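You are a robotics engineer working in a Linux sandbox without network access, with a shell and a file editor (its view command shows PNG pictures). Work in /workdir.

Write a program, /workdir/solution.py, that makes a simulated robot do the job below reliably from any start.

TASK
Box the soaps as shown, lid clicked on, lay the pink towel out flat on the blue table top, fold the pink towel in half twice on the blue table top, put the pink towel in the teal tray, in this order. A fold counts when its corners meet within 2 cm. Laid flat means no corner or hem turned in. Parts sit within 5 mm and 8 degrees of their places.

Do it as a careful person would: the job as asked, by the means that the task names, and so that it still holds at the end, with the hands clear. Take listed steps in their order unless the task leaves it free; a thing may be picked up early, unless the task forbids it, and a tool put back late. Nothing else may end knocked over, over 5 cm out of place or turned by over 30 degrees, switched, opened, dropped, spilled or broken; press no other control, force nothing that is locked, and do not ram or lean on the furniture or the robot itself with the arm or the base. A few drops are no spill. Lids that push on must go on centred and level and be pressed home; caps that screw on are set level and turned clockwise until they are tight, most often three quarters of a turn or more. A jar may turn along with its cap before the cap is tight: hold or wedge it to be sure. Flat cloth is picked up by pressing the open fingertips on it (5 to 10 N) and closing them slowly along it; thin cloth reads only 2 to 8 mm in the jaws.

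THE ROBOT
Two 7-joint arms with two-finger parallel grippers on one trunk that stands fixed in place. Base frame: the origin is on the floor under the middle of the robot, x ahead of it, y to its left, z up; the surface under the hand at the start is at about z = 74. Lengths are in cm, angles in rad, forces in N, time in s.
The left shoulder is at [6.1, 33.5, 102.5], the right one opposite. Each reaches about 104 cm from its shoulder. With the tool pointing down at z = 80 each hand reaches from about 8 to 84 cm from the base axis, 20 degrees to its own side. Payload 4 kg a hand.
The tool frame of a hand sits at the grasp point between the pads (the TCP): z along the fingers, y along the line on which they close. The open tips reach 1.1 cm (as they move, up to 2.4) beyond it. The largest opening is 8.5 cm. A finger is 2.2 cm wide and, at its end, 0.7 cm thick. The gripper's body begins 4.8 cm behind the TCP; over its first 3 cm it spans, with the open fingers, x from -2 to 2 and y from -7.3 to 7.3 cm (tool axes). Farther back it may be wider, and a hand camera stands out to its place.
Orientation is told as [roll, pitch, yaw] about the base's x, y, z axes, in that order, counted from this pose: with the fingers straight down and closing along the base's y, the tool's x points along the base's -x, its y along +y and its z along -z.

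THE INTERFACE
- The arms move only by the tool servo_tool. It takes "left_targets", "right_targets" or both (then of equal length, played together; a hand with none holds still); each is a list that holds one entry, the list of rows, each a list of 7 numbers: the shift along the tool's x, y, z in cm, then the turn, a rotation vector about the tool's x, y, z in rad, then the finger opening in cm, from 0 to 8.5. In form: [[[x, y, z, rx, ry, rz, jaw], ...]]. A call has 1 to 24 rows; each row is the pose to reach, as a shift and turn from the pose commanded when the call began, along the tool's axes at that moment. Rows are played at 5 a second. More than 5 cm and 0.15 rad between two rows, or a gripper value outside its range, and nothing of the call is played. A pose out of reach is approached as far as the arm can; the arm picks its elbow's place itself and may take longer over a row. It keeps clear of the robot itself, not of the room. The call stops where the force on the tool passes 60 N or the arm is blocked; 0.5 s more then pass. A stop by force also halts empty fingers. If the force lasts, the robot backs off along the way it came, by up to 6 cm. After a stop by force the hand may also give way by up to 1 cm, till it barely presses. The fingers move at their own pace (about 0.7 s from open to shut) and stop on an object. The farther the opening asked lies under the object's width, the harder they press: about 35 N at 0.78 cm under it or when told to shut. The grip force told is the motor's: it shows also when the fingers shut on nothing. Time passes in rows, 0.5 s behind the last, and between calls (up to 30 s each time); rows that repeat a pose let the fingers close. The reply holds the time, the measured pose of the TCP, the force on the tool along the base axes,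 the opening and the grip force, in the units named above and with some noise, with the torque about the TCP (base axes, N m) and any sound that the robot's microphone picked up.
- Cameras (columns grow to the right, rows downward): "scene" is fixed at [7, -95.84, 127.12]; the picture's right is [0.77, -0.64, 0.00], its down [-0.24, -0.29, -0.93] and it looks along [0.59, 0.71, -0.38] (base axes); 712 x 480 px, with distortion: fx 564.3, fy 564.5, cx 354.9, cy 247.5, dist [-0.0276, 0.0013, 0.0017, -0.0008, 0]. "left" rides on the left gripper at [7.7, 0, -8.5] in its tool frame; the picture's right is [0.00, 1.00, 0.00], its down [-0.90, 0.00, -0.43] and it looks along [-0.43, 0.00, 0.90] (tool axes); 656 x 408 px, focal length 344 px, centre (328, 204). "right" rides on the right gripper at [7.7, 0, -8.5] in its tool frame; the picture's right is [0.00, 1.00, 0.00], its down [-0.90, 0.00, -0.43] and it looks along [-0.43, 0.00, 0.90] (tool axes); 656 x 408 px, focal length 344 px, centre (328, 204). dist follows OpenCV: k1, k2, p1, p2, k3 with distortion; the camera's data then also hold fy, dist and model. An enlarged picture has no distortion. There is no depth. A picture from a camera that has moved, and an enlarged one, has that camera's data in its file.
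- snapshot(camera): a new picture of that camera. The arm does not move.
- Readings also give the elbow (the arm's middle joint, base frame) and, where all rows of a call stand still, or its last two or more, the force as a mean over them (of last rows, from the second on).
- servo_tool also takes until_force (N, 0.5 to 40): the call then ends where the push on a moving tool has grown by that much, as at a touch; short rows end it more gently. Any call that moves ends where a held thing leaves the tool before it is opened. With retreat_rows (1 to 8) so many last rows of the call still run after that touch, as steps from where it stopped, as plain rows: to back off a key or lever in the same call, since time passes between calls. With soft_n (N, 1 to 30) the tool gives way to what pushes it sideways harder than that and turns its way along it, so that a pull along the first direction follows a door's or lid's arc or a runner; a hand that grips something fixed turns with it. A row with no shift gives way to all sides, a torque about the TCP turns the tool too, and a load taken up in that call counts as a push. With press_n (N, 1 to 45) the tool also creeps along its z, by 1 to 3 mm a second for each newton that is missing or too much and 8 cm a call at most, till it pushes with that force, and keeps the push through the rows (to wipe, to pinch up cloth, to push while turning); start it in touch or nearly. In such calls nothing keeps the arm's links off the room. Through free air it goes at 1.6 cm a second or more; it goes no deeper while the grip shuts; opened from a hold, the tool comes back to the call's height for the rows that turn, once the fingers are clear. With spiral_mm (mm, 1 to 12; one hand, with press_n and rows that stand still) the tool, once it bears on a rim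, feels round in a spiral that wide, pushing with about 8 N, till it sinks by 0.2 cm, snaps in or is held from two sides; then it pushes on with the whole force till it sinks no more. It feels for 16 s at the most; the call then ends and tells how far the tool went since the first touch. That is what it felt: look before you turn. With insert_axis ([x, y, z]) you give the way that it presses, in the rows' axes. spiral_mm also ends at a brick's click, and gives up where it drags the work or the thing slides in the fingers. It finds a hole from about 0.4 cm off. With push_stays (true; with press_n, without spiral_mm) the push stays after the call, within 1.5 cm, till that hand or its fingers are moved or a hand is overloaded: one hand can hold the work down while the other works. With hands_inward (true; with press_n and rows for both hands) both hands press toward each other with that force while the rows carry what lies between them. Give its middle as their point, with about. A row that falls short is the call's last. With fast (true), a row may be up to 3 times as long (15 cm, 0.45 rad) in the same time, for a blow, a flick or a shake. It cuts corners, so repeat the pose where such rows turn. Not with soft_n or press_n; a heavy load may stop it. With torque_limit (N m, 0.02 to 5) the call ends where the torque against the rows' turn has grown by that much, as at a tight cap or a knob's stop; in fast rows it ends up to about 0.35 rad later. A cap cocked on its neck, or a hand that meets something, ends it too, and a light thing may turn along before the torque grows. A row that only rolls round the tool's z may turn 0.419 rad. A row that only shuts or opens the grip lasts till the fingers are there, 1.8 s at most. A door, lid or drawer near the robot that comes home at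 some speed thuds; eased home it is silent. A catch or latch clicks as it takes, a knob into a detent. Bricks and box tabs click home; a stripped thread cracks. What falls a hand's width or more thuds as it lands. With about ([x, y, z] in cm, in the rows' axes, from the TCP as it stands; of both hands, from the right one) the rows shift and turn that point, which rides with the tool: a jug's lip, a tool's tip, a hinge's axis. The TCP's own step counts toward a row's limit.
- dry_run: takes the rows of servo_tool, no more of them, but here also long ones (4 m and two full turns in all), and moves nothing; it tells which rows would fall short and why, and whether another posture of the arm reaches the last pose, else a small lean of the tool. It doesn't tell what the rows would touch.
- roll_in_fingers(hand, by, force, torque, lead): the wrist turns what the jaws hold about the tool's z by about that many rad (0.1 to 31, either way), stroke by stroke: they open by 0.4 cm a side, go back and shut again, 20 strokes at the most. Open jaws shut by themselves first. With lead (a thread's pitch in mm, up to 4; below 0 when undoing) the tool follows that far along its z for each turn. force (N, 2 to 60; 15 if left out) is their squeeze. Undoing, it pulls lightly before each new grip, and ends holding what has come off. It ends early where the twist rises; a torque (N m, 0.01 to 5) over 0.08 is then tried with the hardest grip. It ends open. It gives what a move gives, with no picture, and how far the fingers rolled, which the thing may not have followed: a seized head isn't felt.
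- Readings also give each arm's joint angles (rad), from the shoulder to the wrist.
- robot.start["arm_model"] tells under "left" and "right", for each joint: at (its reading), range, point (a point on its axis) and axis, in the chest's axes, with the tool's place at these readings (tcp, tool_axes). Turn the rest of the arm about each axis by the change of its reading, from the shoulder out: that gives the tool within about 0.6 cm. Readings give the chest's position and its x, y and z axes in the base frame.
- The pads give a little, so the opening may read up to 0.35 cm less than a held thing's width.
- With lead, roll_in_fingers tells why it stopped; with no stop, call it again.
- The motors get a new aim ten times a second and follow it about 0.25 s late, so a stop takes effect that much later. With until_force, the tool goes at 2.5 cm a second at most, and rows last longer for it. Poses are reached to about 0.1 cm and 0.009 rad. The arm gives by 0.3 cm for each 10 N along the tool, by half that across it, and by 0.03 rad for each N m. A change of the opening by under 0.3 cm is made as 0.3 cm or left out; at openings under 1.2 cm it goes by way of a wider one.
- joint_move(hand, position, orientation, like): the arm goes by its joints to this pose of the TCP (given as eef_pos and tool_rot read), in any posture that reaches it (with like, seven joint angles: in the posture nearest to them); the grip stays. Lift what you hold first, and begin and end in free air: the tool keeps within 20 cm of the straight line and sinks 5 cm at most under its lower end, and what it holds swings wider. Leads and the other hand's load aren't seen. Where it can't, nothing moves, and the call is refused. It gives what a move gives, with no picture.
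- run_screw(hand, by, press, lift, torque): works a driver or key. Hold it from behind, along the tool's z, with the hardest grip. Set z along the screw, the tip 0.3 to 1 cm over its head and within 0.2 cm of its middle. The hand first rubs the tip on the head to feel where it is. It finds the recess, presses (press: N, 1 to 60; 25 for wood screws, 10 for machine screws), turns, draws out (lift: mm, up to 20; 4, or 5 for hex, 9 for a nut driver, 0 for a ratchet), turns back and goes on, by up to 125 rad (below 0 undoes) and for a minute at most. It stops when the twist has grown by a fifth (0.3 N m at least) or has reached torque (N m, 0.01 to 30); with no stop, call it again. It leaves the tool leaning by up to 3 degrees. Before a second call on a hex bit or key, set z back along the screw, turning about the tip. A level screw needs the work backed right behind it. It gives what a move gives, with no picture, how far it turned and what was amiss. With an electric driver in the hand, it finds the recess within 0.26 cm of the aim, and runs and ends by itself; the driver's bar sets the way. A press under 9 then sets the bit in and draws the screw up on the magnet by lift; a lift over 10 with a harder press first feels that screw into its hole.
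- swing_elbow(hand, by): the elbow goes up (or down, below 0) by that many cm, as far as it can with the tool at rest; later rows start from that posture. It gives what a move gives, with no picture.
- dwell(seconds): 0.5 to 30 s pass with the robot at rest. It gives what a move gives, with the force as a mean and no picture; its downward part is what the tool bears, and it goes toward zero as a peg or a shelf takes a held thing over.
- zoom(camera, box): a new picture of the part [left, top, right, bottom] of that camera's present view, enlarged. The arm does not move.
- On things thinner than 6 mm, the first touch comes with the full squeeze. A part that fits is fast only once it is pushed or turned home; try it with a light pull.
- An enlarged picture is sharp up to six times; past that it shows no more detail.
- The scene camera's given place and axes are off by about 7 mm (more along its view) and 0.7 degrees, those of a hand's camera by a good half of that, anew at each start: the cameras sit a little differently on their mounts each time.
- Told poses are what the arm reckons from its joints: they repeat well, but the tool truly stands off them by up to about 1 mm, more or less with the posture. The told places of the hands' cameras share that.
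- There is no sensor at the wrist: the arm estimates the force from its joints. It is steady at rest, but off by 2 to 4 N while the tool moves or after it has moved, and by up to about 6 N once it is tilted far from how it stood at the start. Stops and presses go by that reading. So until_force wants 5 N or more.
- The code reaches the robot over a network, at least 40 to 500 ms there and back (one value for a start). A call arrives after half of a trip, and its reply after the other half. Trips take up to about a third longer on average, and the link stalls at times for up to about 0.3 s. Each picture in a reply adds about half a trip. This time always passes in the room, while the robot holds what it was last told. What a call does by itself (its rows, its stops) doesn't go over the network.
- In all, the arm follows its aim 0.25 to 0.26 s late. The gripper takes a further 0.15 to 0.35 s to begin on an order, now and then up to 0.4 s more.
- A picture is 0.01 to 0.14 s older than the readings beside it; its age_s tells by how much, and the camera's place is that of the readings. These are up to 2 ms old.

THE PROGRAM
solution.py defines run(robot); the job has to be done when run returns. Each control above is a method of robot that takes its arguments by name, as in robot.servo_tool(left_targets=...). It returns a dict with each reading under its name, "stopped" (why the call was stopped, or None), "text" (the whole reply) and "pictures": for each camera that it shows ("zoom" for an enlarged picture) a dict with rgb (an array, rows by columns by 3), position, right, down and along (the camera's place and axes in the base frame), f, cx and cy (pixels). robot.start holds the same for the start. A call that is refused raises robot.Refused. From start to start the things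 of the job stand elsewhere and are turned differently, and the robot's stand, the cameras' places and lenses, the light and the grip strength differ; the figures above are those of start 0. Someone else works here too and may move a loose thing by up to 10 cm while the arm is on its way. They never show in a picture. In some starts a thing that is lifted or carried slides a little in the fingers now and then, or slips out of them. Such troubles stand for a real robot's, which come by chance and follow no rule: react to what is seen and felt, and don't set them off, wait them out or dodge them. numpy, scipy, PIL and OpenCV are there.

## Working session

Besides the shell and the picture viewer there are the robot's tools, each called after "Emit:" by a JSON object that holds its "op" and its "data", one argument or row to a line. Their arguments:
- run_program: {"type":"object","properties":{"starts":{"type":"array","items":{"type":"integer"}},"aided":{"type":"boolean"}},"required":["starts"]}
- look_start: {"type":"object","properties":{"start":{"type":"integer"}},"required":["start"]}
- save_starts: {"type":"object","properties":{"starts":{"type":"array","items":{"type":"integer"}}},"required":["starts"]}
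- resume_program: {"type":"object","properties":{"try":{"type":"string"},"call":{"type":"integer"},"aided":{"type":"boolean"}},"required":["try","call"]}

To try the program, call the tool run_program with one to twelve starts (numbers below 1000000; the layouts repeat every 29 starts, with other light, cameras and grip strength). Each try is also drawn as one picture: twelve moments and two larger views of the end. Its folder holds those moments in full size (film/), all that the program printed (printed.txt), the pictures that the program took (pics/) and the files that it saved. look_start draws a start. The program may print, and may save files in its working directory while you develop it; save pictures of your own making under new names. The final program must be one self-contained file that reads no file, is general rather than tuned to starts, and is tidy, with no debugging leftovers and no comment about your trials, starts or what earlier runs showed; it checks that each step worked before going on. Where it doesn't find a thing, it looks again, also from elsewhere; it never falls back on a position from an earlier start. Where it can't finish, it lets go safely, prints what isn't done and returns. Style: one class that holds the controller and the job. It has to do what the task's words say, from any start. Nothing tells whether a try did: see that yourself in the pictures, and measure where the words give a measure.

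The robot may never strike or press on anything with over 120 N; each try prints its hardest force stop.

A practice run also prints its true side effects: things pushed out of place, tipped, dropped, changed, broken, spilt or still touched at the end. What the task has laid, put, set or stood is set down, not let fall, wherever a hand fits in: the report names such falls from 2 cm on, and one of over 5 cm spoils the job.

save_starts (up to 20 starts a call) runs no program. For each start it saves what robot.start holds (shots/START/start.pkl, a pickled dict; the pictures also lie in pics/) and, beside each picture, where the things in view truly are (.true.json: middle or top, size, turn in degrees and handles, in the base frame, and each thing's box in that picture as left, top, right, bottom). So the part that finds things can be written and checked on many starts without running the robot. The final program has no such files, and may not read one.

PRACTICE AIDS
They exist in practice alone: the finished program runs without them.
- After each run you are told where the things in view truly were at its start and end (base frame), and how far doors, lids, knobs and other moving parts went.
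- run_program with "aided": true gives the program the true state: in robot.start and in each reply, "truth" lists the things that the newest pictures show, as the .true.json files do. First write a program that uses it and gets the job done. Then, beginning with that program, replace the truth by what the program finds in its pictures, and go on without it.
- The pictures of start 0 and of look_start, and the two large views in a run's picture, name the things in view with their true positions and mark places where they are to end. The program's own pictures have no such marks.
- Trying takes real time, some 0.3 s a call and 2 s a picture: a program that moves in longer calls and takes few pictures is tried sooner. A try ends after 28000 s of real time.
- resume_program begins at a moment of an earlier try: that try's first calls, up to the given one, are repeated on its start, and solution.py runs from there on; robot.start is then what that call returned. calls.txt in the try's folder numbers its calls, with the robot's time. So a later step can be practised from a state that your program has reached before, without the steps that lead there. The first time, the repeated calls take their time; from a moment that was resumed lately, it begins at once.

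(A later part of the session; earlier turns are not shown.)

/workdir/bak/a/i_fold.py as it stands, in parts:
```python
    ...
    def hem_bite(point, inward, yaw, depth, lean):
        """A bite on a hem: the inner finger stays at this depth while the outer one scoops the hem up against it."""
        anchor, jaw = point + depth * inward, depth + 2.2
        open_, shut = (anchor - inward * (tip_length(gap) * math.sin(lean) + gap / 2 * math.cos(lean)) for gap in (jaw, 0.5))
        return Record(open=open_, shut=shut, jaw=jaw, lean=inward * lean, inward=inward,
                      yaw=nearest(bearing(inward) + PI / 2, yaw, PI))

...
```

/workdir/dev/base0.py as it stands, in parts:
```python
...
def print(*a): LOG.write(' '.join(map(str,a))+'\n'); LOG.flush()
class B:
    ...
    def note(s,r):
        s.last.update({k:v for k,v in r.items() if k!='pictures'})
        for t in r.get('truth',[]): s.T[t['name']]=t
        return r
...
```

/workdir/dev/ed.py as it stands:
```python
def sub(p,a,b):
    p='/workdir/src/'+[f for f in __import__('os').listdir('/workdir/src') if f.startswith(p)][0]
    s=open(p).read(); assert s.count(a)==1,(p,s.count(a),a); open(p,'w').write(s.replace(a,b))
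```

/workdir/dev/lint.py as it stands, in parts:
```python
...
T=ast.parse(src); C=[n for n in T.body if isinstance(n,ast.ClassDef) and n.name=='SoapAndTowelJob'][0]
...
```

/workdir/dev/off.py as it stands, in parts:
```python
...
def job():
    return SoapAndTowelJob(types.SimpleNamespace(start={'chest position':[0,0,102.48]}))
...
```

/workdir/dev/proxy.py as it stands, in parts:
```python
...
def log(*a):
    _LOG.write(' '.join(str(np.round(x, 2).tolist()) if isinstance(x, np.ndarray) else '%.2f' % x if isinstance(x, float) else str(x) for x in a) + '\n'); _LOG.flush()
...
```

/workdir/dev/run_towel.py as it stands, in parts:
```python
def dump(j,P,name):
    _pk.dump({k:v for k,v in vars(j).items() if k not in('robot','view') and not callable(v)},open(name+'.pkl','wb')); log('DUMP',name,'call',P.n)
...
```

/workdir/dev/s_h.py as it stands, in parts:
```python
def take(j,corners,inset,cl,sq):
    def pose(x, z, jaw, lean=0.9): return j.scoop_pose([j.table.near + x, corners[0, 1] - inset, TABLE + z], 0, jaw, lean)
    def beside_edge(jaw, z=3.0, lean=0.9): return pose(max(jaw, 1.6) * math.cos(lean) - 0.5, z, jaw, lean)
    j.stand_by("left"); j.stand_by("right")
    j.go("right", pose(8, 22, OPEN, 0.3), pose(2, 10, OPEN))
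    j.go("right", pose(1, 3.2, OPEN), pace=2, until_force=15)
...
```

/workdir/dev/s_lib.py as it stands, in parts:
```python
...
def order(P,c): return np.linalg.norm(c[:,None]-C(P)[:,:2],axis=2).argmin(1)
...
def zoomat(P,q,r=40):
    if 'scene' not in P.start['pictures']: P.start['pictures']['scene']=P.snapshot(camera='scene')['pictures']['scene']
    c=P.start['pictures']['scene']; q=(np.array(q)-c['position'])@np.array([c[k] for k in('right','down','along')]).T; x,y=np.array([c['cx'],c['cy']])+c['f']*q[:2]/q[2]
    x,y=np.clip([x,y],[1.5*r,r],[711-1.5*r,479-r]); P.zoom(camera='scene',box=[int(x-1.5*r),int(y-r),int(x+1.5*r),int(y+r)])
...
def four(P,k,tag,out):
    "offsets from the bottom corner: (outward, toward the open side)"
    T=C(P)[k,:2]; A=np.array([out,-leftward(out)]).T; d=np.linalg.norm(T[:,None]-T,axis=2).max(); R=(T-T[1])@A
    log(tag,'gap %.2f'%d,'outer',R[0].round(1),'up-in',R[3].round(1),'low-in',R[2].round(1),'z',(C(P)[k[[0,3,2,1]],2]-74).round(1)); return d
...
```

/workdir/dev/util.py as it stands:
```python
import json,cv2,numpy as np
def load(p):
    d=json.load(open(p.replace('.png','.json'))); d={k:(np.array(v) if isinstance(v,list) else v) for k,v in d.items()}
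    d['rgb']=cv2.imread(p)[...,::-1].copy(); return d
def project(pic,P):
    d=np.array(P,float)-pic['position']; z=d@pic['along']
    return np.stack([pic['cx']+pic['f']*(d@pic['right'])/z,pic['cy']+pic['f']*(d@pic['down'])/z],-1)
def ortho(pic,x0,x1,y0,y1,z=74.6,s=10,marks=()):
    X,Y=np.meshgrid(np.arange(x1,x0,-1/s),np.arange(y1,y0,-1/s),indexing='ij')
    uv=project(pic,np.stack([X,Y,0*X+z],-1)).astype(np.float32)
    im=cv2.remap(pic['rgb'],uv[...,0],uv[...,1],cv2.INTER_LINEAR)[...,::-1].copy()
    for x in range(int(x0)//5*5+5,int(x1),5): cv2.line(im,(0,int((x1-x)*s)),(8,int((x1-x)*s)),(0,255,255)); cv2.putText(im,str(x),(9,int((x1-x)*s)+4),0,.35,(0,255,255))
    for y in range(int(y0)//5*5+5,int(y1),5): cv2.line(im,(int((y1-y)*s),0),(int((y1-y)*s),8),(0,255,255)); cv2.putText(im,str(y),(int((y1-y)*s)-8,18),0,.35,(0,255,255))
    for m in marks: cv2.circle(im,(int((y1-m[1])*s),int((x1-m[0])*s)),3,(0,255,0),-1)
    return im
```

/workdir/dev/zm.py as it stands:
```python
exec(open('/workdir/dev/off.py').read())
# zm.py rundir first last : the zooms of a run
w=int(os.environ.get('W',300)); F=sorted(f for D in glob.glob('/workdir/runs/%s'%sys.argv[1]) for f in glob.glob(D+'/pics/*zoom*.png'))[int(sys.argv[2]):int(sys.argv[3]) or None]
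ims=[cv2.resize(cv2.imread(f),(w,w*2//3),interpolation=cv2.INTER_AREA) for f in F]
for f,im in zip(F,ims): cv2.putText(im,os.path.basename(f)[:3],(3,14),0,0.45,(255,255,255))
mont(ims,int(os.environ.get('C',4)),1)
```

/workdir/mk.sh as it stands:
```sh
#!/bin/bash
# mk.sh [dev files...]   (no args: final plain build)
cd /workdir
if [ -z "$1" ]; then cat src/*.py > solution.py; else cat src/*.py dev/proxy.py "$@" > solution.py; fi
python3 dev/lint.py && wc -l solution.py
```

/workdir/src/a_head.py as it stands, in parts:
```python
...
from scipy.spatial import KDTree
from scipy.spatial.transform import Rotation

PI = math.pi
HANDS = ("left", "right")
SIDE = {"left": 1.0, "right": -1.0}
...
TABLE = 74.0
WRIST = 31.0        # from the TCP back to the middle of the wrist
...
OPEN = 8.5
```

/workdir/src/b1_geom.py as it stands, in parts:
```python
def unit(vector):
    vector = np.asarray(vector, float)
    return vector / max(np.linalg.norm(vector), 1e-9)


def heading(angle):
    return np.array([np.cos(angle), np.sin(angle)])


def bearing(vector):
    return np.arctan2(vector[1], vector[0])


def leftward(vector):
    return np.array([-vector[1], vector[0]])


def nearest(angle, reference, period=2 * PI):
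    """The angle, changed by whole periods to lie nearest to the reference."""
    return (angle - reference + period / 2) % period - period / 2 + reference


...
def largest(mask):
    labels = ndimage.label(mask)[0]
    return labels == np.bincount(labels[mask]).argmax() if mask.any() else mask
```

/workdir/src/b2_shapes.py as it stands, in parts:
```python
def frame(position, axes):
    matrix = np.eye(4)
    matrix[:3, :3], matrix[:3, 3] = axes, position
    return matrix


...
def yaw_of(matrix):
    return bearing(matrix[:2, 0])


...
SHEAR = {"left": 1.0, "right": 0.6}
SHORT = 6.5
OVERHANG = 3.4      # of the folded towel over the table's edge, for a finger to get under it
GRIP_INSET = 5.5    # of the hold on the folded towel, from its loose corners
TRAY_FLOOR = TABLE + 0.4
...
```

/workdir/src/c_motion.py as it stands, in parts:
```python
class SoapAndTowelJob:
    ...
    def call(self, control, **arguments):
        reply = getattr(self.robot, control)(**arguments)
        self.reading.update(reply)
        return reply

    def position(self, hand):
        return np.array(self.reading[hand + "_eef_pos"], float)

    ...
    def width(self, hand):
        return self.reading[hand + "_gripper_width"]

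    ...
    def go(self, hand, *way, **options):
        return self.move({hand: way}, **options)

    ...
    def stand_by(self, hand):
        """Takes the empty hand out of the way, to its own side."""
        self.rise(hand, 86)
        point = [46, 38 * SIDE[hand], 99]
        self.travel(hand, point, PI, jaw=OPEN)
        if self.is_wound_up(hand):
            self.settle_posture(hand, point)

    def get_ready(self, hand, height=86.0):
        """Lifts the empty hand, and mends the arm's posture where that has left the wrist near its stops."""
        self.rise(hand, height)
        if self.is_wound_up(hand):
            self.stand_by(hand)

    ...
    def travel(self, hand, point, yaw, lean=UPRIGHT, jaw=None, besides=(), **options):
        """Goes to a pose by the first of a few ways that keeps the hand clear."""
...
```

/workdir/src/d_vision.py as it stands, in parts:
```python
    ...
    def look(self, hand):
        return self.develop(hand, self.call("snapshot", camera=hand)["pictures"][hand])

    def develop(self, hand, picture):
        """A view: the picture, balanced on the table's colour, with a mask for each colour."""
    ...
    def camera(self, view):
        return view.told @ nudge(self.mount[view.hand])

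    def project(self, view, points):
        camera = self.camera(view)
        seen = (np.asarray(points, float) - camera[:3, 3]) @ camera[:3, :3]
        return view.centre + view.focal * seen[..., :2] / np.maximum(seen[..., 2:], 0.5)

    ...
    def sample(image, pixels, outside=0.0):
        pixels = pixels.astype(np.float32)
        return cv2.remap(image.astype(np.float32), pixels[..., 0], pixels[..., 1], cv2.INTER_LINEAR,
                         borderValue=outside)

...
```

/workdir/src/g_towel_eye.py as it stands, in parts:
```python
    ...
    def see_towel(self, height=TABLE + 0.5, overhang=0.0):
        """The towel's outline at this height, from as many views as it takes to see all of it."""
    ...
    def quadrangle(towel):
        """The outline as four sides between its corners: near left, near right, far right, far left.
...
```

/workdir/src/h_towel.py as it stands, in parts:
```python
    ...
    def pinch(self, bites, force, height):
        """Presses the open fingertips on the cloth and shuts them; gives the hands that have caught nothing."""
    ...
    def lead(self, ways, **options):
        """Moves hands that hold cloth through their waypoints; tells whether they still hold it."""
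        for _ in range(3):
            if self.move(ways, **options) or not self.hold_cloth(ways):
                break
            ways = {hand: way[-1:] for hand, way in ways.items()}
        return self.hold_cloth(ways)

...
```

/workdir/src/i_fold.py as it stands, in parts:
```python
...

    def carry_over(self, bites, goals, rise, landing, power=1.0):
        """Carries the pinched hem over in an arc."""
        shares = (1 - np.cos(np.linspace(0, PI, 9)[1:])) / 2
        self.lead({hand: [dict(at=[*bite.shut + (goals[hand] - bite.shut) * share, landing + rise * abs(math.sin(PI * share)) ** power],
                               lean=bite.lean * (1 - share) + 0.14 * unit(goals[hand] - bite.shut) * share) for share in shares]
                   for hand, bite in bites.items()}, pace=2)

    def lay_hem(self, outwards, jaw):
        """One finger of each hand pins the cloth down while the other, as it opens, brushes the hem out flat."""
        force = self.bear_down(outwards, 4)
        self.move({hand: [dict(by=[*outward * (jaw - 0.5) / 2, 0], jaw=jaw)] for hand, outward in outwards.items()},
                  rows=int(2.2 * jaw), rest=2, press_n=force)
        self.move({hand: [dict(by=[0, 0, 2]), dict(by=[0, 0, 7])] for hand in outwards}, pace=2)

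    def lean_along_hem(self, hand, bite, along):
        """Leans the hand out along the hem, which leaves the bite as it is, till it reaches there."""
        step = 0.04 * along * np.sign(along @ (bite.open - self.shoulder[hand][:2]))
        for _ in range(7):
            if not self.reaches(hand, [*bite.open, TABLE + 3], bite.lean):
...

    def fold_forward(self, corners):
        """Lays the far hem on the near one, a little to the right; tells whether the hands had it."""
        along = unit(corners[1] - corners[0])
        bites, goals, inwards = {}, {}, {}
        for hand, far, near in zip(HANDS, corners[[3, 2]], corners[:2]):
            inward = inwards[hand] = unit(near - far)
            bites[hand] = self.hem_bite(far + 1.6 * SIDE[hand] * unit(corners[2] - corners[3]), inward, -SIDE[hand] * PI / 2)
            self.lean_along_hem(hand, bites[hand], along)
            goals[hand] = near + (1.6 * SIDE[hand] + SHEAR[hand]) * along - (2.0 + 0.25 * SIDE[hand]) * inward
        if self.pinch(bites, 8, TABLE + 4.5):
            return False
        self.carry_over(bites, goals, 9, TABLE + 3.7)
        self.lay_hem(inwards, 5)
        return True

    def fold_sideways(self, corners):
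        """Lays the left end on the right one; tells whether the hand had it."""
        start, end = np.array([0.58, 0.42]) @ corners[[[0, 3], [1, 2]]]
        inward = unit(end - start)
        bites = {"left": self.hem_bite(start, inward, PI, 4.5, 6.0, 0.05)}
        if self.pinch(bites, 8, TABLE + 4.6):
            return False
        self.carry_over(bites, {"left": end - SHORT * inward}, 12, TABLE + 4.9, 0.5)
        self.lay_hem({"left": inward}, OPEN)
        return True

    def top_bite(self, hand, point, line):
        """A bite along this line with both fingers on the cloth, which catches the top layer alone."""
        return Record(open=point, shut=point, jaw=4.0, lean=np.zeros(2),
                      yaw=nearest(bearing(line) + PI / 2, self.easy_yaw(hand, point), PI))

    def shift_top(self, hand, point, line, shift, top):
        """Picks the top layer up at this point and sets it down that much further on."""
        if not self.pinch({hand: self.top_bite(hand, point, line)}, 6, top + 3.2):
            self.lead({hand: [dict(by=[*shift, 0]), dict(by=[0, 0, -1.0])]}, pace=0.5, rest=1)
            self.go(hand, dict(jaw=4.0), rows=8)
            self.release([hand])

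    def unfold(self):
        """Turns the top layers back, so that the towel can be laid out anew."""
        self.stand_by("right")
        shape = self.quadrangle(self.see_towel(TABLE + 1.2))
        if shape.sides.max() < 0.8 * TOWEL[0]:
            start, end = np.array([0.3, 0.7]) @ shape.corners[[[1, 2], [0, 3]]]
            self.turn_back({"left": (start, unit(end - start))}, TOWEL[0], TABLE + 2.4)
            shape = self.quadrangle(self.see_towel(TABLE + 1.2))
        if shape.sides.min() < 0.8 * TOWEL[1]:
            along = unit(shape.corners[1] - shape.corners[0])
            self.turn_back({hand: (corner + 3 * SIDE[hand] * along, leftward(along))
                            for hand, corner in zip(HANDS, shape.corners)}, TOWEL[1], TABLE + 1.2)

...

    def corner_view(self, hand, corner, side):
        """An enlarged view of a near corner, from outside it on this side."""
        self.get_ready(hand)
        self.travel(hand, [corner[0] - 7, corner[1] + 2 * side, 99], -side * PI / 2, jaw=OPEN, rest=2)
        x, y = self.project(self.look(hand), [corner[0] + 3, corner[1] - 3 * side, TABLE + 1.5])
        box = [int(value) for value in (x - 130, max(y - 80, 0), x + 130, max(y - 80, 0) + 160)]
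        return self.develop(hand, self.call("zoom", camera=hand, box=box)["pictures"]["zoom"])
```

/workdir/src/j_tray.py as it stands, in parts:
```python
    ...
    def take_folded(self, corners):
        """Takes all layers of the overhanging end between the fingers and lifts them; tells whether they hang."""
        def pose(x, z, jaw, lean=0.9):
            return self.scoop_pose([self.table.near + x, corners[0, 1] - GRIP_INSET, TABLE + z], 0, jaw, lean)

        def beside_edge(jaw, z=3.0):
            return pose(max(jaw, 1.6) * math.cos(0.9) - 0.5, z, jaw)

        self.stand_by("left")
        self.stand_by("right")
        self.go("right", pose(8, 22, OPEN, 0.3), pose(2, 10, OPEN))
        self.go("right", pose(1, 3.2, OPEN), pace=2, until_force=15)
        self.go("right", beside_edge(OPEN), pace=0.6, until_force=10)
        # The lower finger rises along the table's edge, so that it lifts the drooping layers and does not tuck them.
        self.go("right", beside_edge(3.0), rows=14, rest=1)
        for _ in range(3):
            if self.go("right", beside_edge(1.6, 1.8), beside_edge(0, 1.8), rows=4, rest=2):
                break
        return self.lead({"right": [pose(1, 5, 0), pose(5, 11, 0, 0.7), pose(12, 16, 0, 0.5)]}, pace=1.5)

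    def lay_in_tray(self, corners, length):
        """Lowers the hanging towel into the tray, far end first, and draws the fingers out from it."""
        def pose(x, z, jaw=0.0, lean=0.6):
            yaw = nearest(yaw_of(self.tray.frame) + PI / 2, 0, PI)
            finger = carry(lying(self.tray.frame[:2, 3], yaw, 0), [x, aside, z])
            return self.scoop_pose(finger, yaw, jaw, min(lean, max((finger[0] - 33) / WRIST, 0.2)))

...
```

View /workdir/tmp/m.png

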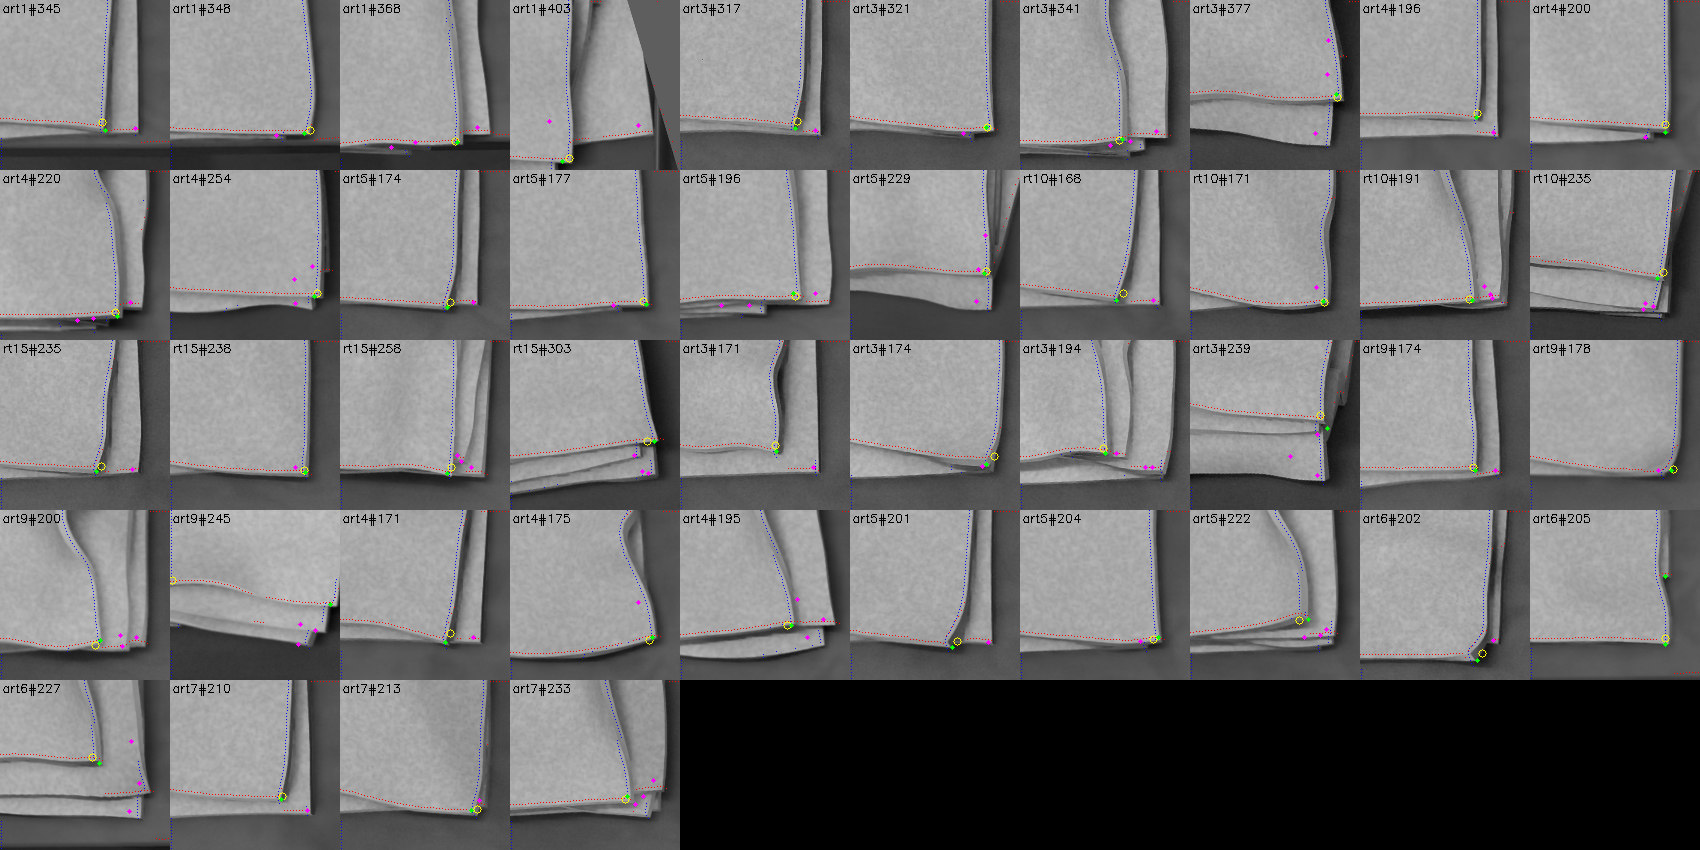

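```bash
cd /workdir && for r in 041 043 044; do grep -h "^QUARTER\|^QSIDES" runs/${r}*/log.txt | cut -c1-130; done; for r in 041 045 046; do for d in runs/${r}*; do grep -B3 "fold_sideways.*True" $d/log.txt | grep pinch | cut -c1-70; grep ^QUARTER $d/log.txt | cut -c1-90; done; done
```

```text
QUARTER pin gap 4.41 outer [3.3, -0.3] up-in [4.3, -1.1] low-in [1.2, -0.2] z [2.1, 0.3, 0.7]
QSIDES [20.6, 14.6, 19.8, 14.9] 0.51 crept [-1.0, -0.2]
QUARTER sweep gap 2.40 outer [0.6, -0.3] up-in [2.3, -0.5] low-in [1.0, -0.1] z [2.5, 1.2, 0.7]
QSIDES [21.0, 14.9, 19.2, 15.3] 0.96 crept [0.1, 0.0]
QUARTER pin gap 2.75 outer [2.0, -0.3] up-in [2.5, -1.1] low-in [0.8, -0.2] z [2.5, 1.1, 0.8]
QSIDES [19.7, 14.5, 19.3, 15.4] 0.78 crept [-0.1, 0.8]
QUARTER pin gap 4.74 outer [3.6, -0.6] up-in [4.7, -0.5] low-in [1.4, 0.0] z [1.5, 0.3, 0.7]
QSIDES [21.5, 14.8, 20.7, 15.3] 0.68 crept [-0.9, -0.4]
QUARTER gap 1.73 outer [-0.2, -0.4] up-in [1.0, -0.7] low-in [1.5, -0.0] z [2.7, 1.4, 0.8, 0.3]
QUARTER gap 2.08 outer [-0.3, -1.2] up-in [1.0, -0.7] low-in [1.4, 0.0] z [2.5, 1.4, 0.8, 0.3]
 #358 643s pinch  -> [] l [40.8,18.5,78.1,3.1] w0.72 F[0.0,0.9,-1.0] r
QUARTER pin gap 4.41 outer [3.3, -0.3] up-in [4.3, -1.1] low-in [1.2, -0.2] z [2.1, 0.3, 0
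QUARTER sweep gap 2.40 outer [0.6, -0.3] up-in [2.3, -0.5] low-in [1.0, -0.1] z [2.5, 1.2,
 #210 418s pinch  -> [] l [44.5,19.1,78.1,3.1] w0.80 F[-1.4,-0.8,0.5] 
QUARTER pin gap 2.75 outer [2.0, -0.3] up-in [2.5, -1.1] low-in [0.8, -0.2] z [2.5, 1.1, 0
 #186 411s pinch  -> [] l [47.3,18.7,78.0,3.2] w0.65 F[-1.3,1.2,-1.8] 
QUARTER pin gap 4.74 outer [3.6, -0.6] up-in [4.7, -0.5] low-in [1.4, 0.0] z [1.5, 0.3, 0.
 #181 355s pinch  -> [] l [39.0,20.0,78.1,3.1] w0.67 F[-2.3,0.8,-1.5] 
QUARTER gap 1.00 outer [-0.6, 0.7] up-in [0.3, 0.4] low-in [0.4, 0.6] z [2.2, 1.5, 0.9, 0.
 #248 517s pinch  -> [] l [38.9,19.6,78.1,3.1] w0.76 F[1.2,-0.7,-0.7] 
QUARTER gap 1.24 outer [-0.7, 0.6] up-in [-0.2, -0.3] low-in [0.5, 0.3] z [2.2, 1.6, 1.2, 
 #184 375s pinch  -> [] l [44.1,18.2,78.2,3.1] w0.61 F[-0.7,-1.1,0.2] 
QUARTER gap 2.50 outer [-2.0, -0.7] up-in [-1.4, -0.7] low-in [0.4, -0.0] z [2.5, 1.7, 1.4
 #187 359s pinch  -> [] l [39.5,19.5,78.2,3.1] w0.81 F[-1.2,-2.4,-1.5]
QUARTER gap 1.80 outer [-1.0, 0.2] up-in [0.1, 0.5] low-in [0.8, 0.1] z [2.0, 1.6, 1.3, 0.
 #185 354s pinch  -> [] l [44.7,17.6,78.0,3.2] w0.72 F[0.1,-1.1,-0.5] 
QUARTER gap 1.96 outer [-0.4, 1.3] up-in [1.2, 1.1] low-in [0.3, 1.9] z [2.2, 1.1, 0.3, 0.
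 #213 470s pinch  -> [] l [48.8,18.9,78.0,3.2] w0.68 F[-0.1,1.3,-1.9] 
QUARTER gap 1.17 outer [0.3, -0.9] up-in [1.1, -0.3] low-in [0.8, -0.0] z [3.2, 1.3, 0.8, 
 #217 403s pinch  -> [] l [42.9,18.4,78.1,3.1] w1.15 F[0.3,1.0,0.2] r 
QUARTER gap 3.50 outer [-1.6, 1.1] up-in [0.4, 2.1] low-in [-0.1, 3.5] z [2.3, 0.6, 0.3, 0
 #223 474s pinch  -> [] l [44.1,20.9,78.0,3.1] w0.70 F[-0.5,0.6,-1.6] 
QUARTER gap 1.53 outer [-0.8, -0.0] up-in [0.5, -0.8] low-in [-0.4, 0.4] z [2.1, 1.4, 1.0,
```

```bash
cd /workdir && cat > tmp/e.py <<'E'
exec(open('/workdir/dev/ed.py').read())
s=open('/workdir/src/g_towel_eye.py').read()
s+='''
    def trace_corner(self, view, corner, outwards, top):
        """Where the cloth ends near this corner, between these two outward ways, and where its top layer does.

        Seen from outside, each hem is a dark line: the top layer reaches as far as the first one.
        """
        steps = np.arange(-7, 4, 0.05)
        places = corner + np.stack(np.meshgrid(steps, steps, indexing="ij"), axis=-1) @ outwards
        middle, upper = (self.project(view, np.pad(places, ((0, 0), (0, 0), (0, 1)), constant_values=height))
                         for height in ((TABLE + top) / 2, top))
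        cloth = self.sample(view.masks["pink"], middle) > 0.5
        light, layer = np.log(self.sample(view.rgb[..., 0], upper, 1.0)), self.sample(view.masks["pink"], upper) > 0.5
        for image, inside in ((light, layer), (light.T, layer.T)):
            smooth = ndimage.gaussian_filter(image, (0.8, 3))
            hem = np.argmax(np.vstack([smooth[:-4] - smooth[4:] > 0.1, np.ones_like(inside[:1])]), axis=0)
            inside &= np.arange(len(steps))[:, None] < ndimage.median_filter(hem, 9) + 3
        spots = [places[largest(ndimage.binary_opening(mask, np.ones((9, 9))))] for mask in (cloth, layer)]
        return [part[np.argmax(part @ outwards.sum(axis=0))] if len(part) else corner - 7 * outwards[0] for part in spots]
'''
open('/workdir/src/g_towel_eye.py','w').write(s)
E
python3 tmp/e.py; cat > dev/tc.py <<'E'
exec(open('/workdir/dev/off.py').read())
D=pickle.load(open('/workdir/tmp/tc.pkl','rb')); j=job(); E={2:[],4:[]}
for name,v,mount,C,pos,tray in D:
    j.mount=mount; side=np.sign((j.camera(v)[:2,3]-pos[:2])[1]); c0=np.array(pos[:2])+[7,-2*side]
    near=C[np.linalg.norm(C[:,:2]-c0,axis=1)<6]
    if len(near)<2: continue
    n=4 if len(near)>2 else 2; top=near[near[:,2].argmax()]
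    axes=np.array([[-1.,0],[0,side]]); base=74.4 if pos[1]<-22 and side>0 else 74
    if base>74: y=nearest(yaw_of(tray)+PI/2,0,PI); axes=np.array([-heading(y),leftward(heading(y))])
    s,t=j.trace_corner(v,c0,axes,base+0.65*n)
    S=near[(near[:,:2]@axes.sum(0)).argmax(),:2]; e=np.r_[(t-top[:2])@axes.T,(s-S)@axes.T]; gap=np.linalg.norm(near[:,None,:2]-near[:,:2],axis=2).max()
    if abs(e).max()>.55: print(name,n,e.round(1),'z',round(top[2]-base,1),'est %.1f gap %.1f'%(np.linalg.norm(s-t),gap))
    E[n].append(e)
for n in E: print(n,np.median(E[n],0).round(2),np.median(abs(E[n]-np.median(E[n],0)),0).round(2)*1.5)
E
python3 dev/tc.py
```

```text
/041_start4#220 4 [-0.2 -0.1 -0.7  0.8] z 2.5 est 1.0 gap 2.8
/041_start4#254 4 [-0.2  0.1  0.4 -0.7] z 2.1 est 1.0 gap 2.1
/046_start4#175 2 [ 0.3 -1.5 -0.1  0. ] z 0.9 est 1.5 gap 1.9
/046_start6#202 2 [-0.3 -0.5 -1.   0.9] z 2.1 est 1.5 gap 1.3
/046_start6#205 2 [ 3.2 -0.3 -0.1  0. ] z 0.3 est 0.4 gap 3.4
/046_start7#213 2 [ 0.   0.1 -0.3  0.6] z 1.0 est 0.6 gap 0.6
2 [-0.16 -0.11 -0.02  0.09] [0.15  0.135 0.135 0.105]
4 [-0.13  0.02  0.13  0.27] [0.105 0.18  0.165 0.18 ]
```

```bash
cd /workdir && cat > tmp/e.py <<'E'
exec(open('/workdir/dev/ed.py').read())
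p='/workdir/src/i_fold.py'; s=open(p).read()
a=s.index('    def fold_forward'); b=s.index('    def top_bite')
s=s[:a]+'''    def fold_forward(self, corners):
        """Lays the far hem on the near one. Gives each side's lower and upper corner, or None where they do not meet.

        The upper layer goes a little to the right, since the second fold will push its left end out.
        """
        def goals(targets):
            return {hand: target + (1.6 * SIDE[hand] + SHEAR[hand]) * along - 2.1 * inwards[hand]
                    for hand, target in zip(HANDS, targets)}

        along = unit(corners[1] - corners[0])
        inwards = dict(zip(HANDS, map(unit, corners[:2] - corners[[3, 2]])))
        outwards = {hand: np.array([-leftward(along), -SIDE[hand] * along]) for hand in HANDS}
        bites = {hand: self.hem_bite(far + 1.6 * SIDE[hand] * unit(corners[2] - corners[3]), inwards[hand], -SIDE[hand] * PI / 2)
                 for hand, far in zip(HANDS, corners[[3, 2]])}
        for hand in HANDS:
            self.lean_along_hem(hand, bites[hand], along)
        if self.pinch(bites, 8, TABLE + 4.5):
            return None
        self.carry_over(bites, goals(corners), 9, TABLE + 3.7, stages=range(1, 6))
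        # Pinching drags the towel, so the near corners are looked for anew.
        lower = [self.trace_corner(self.look(hand), near, outwards[hand], TABLE + 0.7)[0] for hand, near in zip(HANDS, corners)]
        lower = [seen if np.linalg.norm(seen - near) < 3 else near for seen, near in zip(lower, corners)]
        self.carry_over(bites, goals(lower), 9, TABLE + 3.7, stages=range(6, 9))
        self.lay_hem(inwards, 5)
        ends = {hand: np.array([near, *self.see_corner(hand, near, outwards[hand], TABLE + 1.3)]) for hand, near in zip(HANDS, lower)}
        self.note = ends
        return {hand: end[[0, 2]] for hand, end in ends.items()} if all(map(self.corners_meet, ends.values())) else None

    @staticmethod
    def corners_meet(points):
        return pdist(points).max() < MEETING

    def fold_sideways(self, corners, ends):
        """Lays the left end on the right one; tells whether the four corners meet."""
        start, end = np.array([0.58, 0.42]) @ corners[[[0, 3], [1, 2]]]
        inward = unit(end - start)
        outwards = np.array([-leftward(inward), inward])
        bites = {"left": self.hem_bite(start, inward, PI, 4.5, 6.0, 0.05)}
        if self.pinch(bites, 8, TABLE + 4.6):
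            return False
        lower = ends["right"] + self.see_corner("right", ends["right"][1], outwards, TABLE + 1.3)[1] - ends["right"][1]
        self.stand_by("right")
        aside, deep = outwards @ (start - ends["left"].mean(axis=0))
        self.carry_over(bites, {"left": lower.mean(axis=0) + np.array([aside, -SHORT - deep]) @ outwards}, 12, TABLE + 4.9, 0.5)
        self.lay_hem({"left": inward}, OPEN)
        self.stand_by("left")
        self.note = np.array([*lower, *self.see_corner("right", lower[1], outwards, TABLE + 2.6)])
        return self.corners_meet(self.note)

'''+s[b:]
a=s.index('    def shift_top'); b=s.index('    def unfold'); s=s[:a]+s[b:]
s=s[:s.index('\n    def corner_view')]
open(p,'w').write(s)
sub('i_','''landing, power=1.0):
        """Carries the pinched hem over in an arc."""
        shares = (1 - np.cos(np.linspace(0, PI, 9)[1:])) / 2''','''landing, power=1.0, stages=range(1, 9)):
        """Carries the pinched hem over in an arc of eight stages."""
        shares = (1 - np.cos(np.array(stages) * PI / 8)) / 2''')
sub('g_','''    def trace_corner(''','''    def see_corner(self, hand, corner, outwards, top):
        """Traces a near corner in an enlarged view from outside it."""
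        self.get_ready(hand)
        self.travel(hand, [*corner + np.array([7, 2]) @ outwards, 99], bearing(-outwards[1]), jaw=OPEN, rest=2)
        x, y = self.project(self.look(hand), [*corner - 2 * outwards.sum(axis=0), top])
        box = [int(value) for value in (x - 130, max(y - 80, 0), x + 130, max(y - 80, 0) + 160)]
        view = self.develop(hand, self.call("zoom", camera=hand, box=box)["pictures"]["zoom"])
        return self.trace_corner(view, corner, outwards, top)

    def trace_corner(''')
sub('a_','from scipy.spatial.transform','from scipy.spatial.distance import pdist\nfrom scipy.spatial.transform')
sub('b2','SHORT = 6.5','SHORT = 6.4\nMEETING = 1.9')
sub('b2','GRIP_INSET = 5.5 ','GRIP_INSET = 4.0 ')
sub('j_','''        def beside_edge(jaw, z=3.0):
            return pose(max(jaw, 1.6) * math.cos(0.9) - 0.5, z, jaw)
''','''        def beside_edge(jaw, z=3.0, lean=0.9):
            return pose(max(jaw, 1.6) * math.cos(lean) - 0.5, z, jaw, lean)
''')
sub('j_','''        for _ in range(3):
            if self.go("right", beside_edge(1.6, 1.8), beside_edge(0, 1.8), rows=4, rest=2):
                break
        return self.lead({"right": [pose(1, 5, 0), pose(5, 11, 0, 0.7), pose(12, 16, 0, 0.5)]}, pace=1.5)''','''        # The layers keep their ends together only if they are clamped with about the bend that they are let go with.
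        lean = self.tray_lean() + 0.15
        self.go("right", beside_edge(2.8, 2.3, lean), rows=8, rest=1)
        for _ in range(3):
            if self.go("right", beside_edge(1.6, 1.8, lean), beside_edge(0, 1.8, lean), rows=4, rest=2):
                break
        return self.lead({"right": [pose(1, 5, 0, lean), pose(5, 11, 0, lean), pose(12, 16, 0, 0.5)]}, pace=1.5)

    def tray_lean(self):
        """How far the hand may lean in the tray before its wrist comes too near the shoulder."""
        return np.clip((self.tray.frame[0, 3] - 37.5) / WRIST, 0.25, 0.6)''')
sub('j_','''lean=0.6):
            yaw''','''lean=self.tray_lean()):
            yaw''')
sub('j_','min(lean, max((finger[0] - 33) / WRIST, 0.2)))','lean)')
E
python3 tmp/e.py; cat >> dev/s_lib.py <<'E'
def half(j,P,c):
    k=order(P,c); F=C(P)[k,:2]; e=j.fold_forward(c); j.stand_by('right')
    A=np.array([-unit(c[0]-c[3]),-unit(c[1]-c[0])]).T; T=C(P)[k,:2]
    log('HALF',e is not None,'L',((T[3]-T[0])@A).round(1),'R',((T[2]-T[1])@A).round(1),'crept',((T-F)[:2]@A).round(1),'err',*[((j.note[h][[0,2]]-T[i])@A).round(1) for h,i in(('left',[0,3]),('right',[1,2]))],'est',*[pdist(j.note[h]).max() for h in HANDS])
    return k,{h:x[[0,2]] for h,x in j.note.items()}
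E
cat > dev/s_i.py <<'E'
def STAGES(j,P,stage):
    c=np.array([[38.1, 23.1], [37.4, -14.9], [67.5, -14.5], [67.8, 23.1]])
    P.snapshot(camera='scene'); k,e=half(j,P,c)
    c=j.quadrangle(j.see_towel(75.1)).corners; F=C(P)[k]; j.note2=e; dump(j,P,'half')
    f=j.move
    def g(ways,**o):
        a=f(ways,**o)
        if j.position('left')[2]<89 and 'left' in ways:
            zoomat(P,[*j.position('left')[:2],77],45); log('  #%d'%P.n,j.position('left').round(1),j.width('left'),j.reading['left_force'],'d',(C(P)[k]-F).round(1))
        return a
    j.move=g
    r=j.fold_sideways(c,e); four(P,k,'QUARTER %s %.2f'%(r,pdist(j.note).max()),-leftward(unit(c[2]-c[1])))
E
./mk.sh dev/run_towel.py dev/s_lib.py dev/s_i.py
```

```text
1696 solution.py
```

Emit:
{"op": "resume_program", "data": {
  "try": "046_start6",
  "call": 186,
  "aided": true
}}

```text
start 6: the program ran to its end; ended at 432 s after 59 calls; force stops 0; side effects: none; picture: runs/048_start6/film.png
truly, at the start (base frame, cm): soap dish middle [57.6, 24.2, 75.1], turned -101.0 degrees; drain grid middle [45.4, 24.2, 75.4], turned -96.0 degrees; green soap middle [41.5, 36.2, 75.2], turned 97.0 degrees; green soap middle [38.6, 26.1, 75.2], turned 96.0 degrees; soap dish lid middle [71.3, 29.7, 75.4], turned -132.0 degrees; pink towel middle [57.8, -6.4, 76.2], its own corners [[67.4, -3.8, 74.5], [61.8, -15.5, 74.3], [61.1, -20.6, 74.5], [54.7, 5.4, 76.2]], 30% lying open; blue table top top [69.2, -3.0, 74.0], turned -90.0 degrees; towel tray top [54.0, -41.7, 74.4], turned -60.0 degrees; leaflet middle [85.7, -1.6, 87.3], turned -85.0 degrees; teal tray middle [54.0, -41.7, 75.7], turned -60.0 degrees
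truly, at the end (base frame, cm): soap dish middle [51.1, 35.8, 75.1], turned 180.0 degrees; soap dish lid middle [51.1, 35.8, 76.6], turned 180.0 degrees; pink towel middle [45.6, -5.6, 75.2], its own corners [[39.6, -13.8, 76.3], [39.3, -14.1, 74.3], [38.6, -14.6, 74.8], [39.4, -15.2, 74.9]], 27% lying open; blue table top top [69.2, -3.0, 74.0], turned -90.0 degrees; towel tray top [54.0, -41.7, 74.4], turned -60.0 degrees; teal tray middle [54.0, -41.7, 75.7], turned -60.0 degrees
```

```bash
cd /workdir; grep -v "^ #\|^#\|TRUE" runs/048*/log.txt | sed 's/, /,/g' | cut -c1-220; W=330 C=5 python3 dev/zm.py '048*' 2 0
```

```text
resumed /workdir/runs/046_start6/flat.pkl /workdir/runs/048_start6 02:48:07
HALF False L [0.2,-1.2] R [-0.7,-0.4] crept [[-0.2,-0.5],[1.6,-0.3]] err [[0.1,0.4],[0.1,-0.4]] [[0.1,-0.1],[0.3,0.0]] est 2.06 0.63
DUMP half call 26
  #29 [44.0,21.2,86.1] 6.00 [0.1,-0.6,0.3] d [[0.0,0.0,0.0],[0.0,0.0,0.0],[0.0,0.0,0.0],[0.0,0.0,0.0]]
  #31 [43.9,21.2,78.6] 6.00 [0.6,1.1,0.1] d [[0.0,0.0,0.0],[0.0,0.0,0.0],[0.0,0.0,0.0],[0.0,0.0,0.0]]
  #33 [44.0,21.2,76.7] 6.00 [-0.7,0.8,1.3] d [[0.0,0.0,0.0],[0.0,0.0,0.0],[0.0,0.0,0.0],[0.0,0.0,0.0]]
  #35 [44.0,21.1,76.2] 6.08 [-0.2,-0.3,7.2] d [[0.0,0.0,0.0],[0.0,0.0,0.0],[0.0,0.0,0.0],[0.1,0.1,0.0]]
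  #37 [44.0,21.0,76.2] 6.08 [-0.3,-0.1,8.0] d [[0.0,0.0,0.0],[0.0,0.0,0.0],[0.0,0.0,0.0],[0.1,0.1,0.0]]
  #39 [44.1,18.8,76.9] 0.68 [0.1,4.0,7.7] d [[1.3,-1.0,0.5],[-0.2,0.3,0.0],[-0.1,0.3,0.0],[0.3,-3.0,2.2]]
  #41 [44.0,18.7,78.0] 0.65 [-0.4,0.6,-0.8] d [[1.0,-1.2,1.4],[-0.2,0.3,0.0],[-0.1,0.3,0.0],[0.1,-2.9,3.2]]
  #47 [44.9,-8.9,78.9] 0.65 [2.0,-0.7,2.7] d [[1.7,-29.3,2.3],[-0.2,0.4,0.0],[-0.1,0.4,0.0],[2.5,-33.1,4.1]]
  #49 [44.9,-9.0,78.6] 0.65 [2.0,-0.4,4.7] d [[1.8,-29.3,2.3],[-0.2,0.5,0.0],[-0.2,0.4,-0.1],[2.7,-33.4,3.8]]
  #51 [44.9,-9.0,78.5] 0.65 [1.9,0.7,4.5] d [[1.8,-29.3,2.3],[-0.2,0.5,0.0],[-0.2,0.4,-0.1],[2.8,-33.4,3.7]]
  #53 [44.9,-13.1,77.2] 8.52 [0.9,1.5,2.7] d [[1.7,-36.1,2.7],[-0.3,0.7,-0.1],[-0.3,0.6,-0.2],[1.1,-36.4,-1.0]]
  #55 [44.9,-13.1,86.2] 8.52 [-0.6,1.8,0.0] d [[1.5,-36.2,2.0],[-0.3,0.7,-0.1],[-0.3,0.6,-0.2],[1.1,-36.4,-1.0]]
QUARTER True 1.66 gap 1.41 outer [-0.3,-0.3] up-in [1.1,-0.1] low-in [0.5,0.7] z [2.3,0.9,0.8,0.3]
END 02:50:42 431.40 155.72
```

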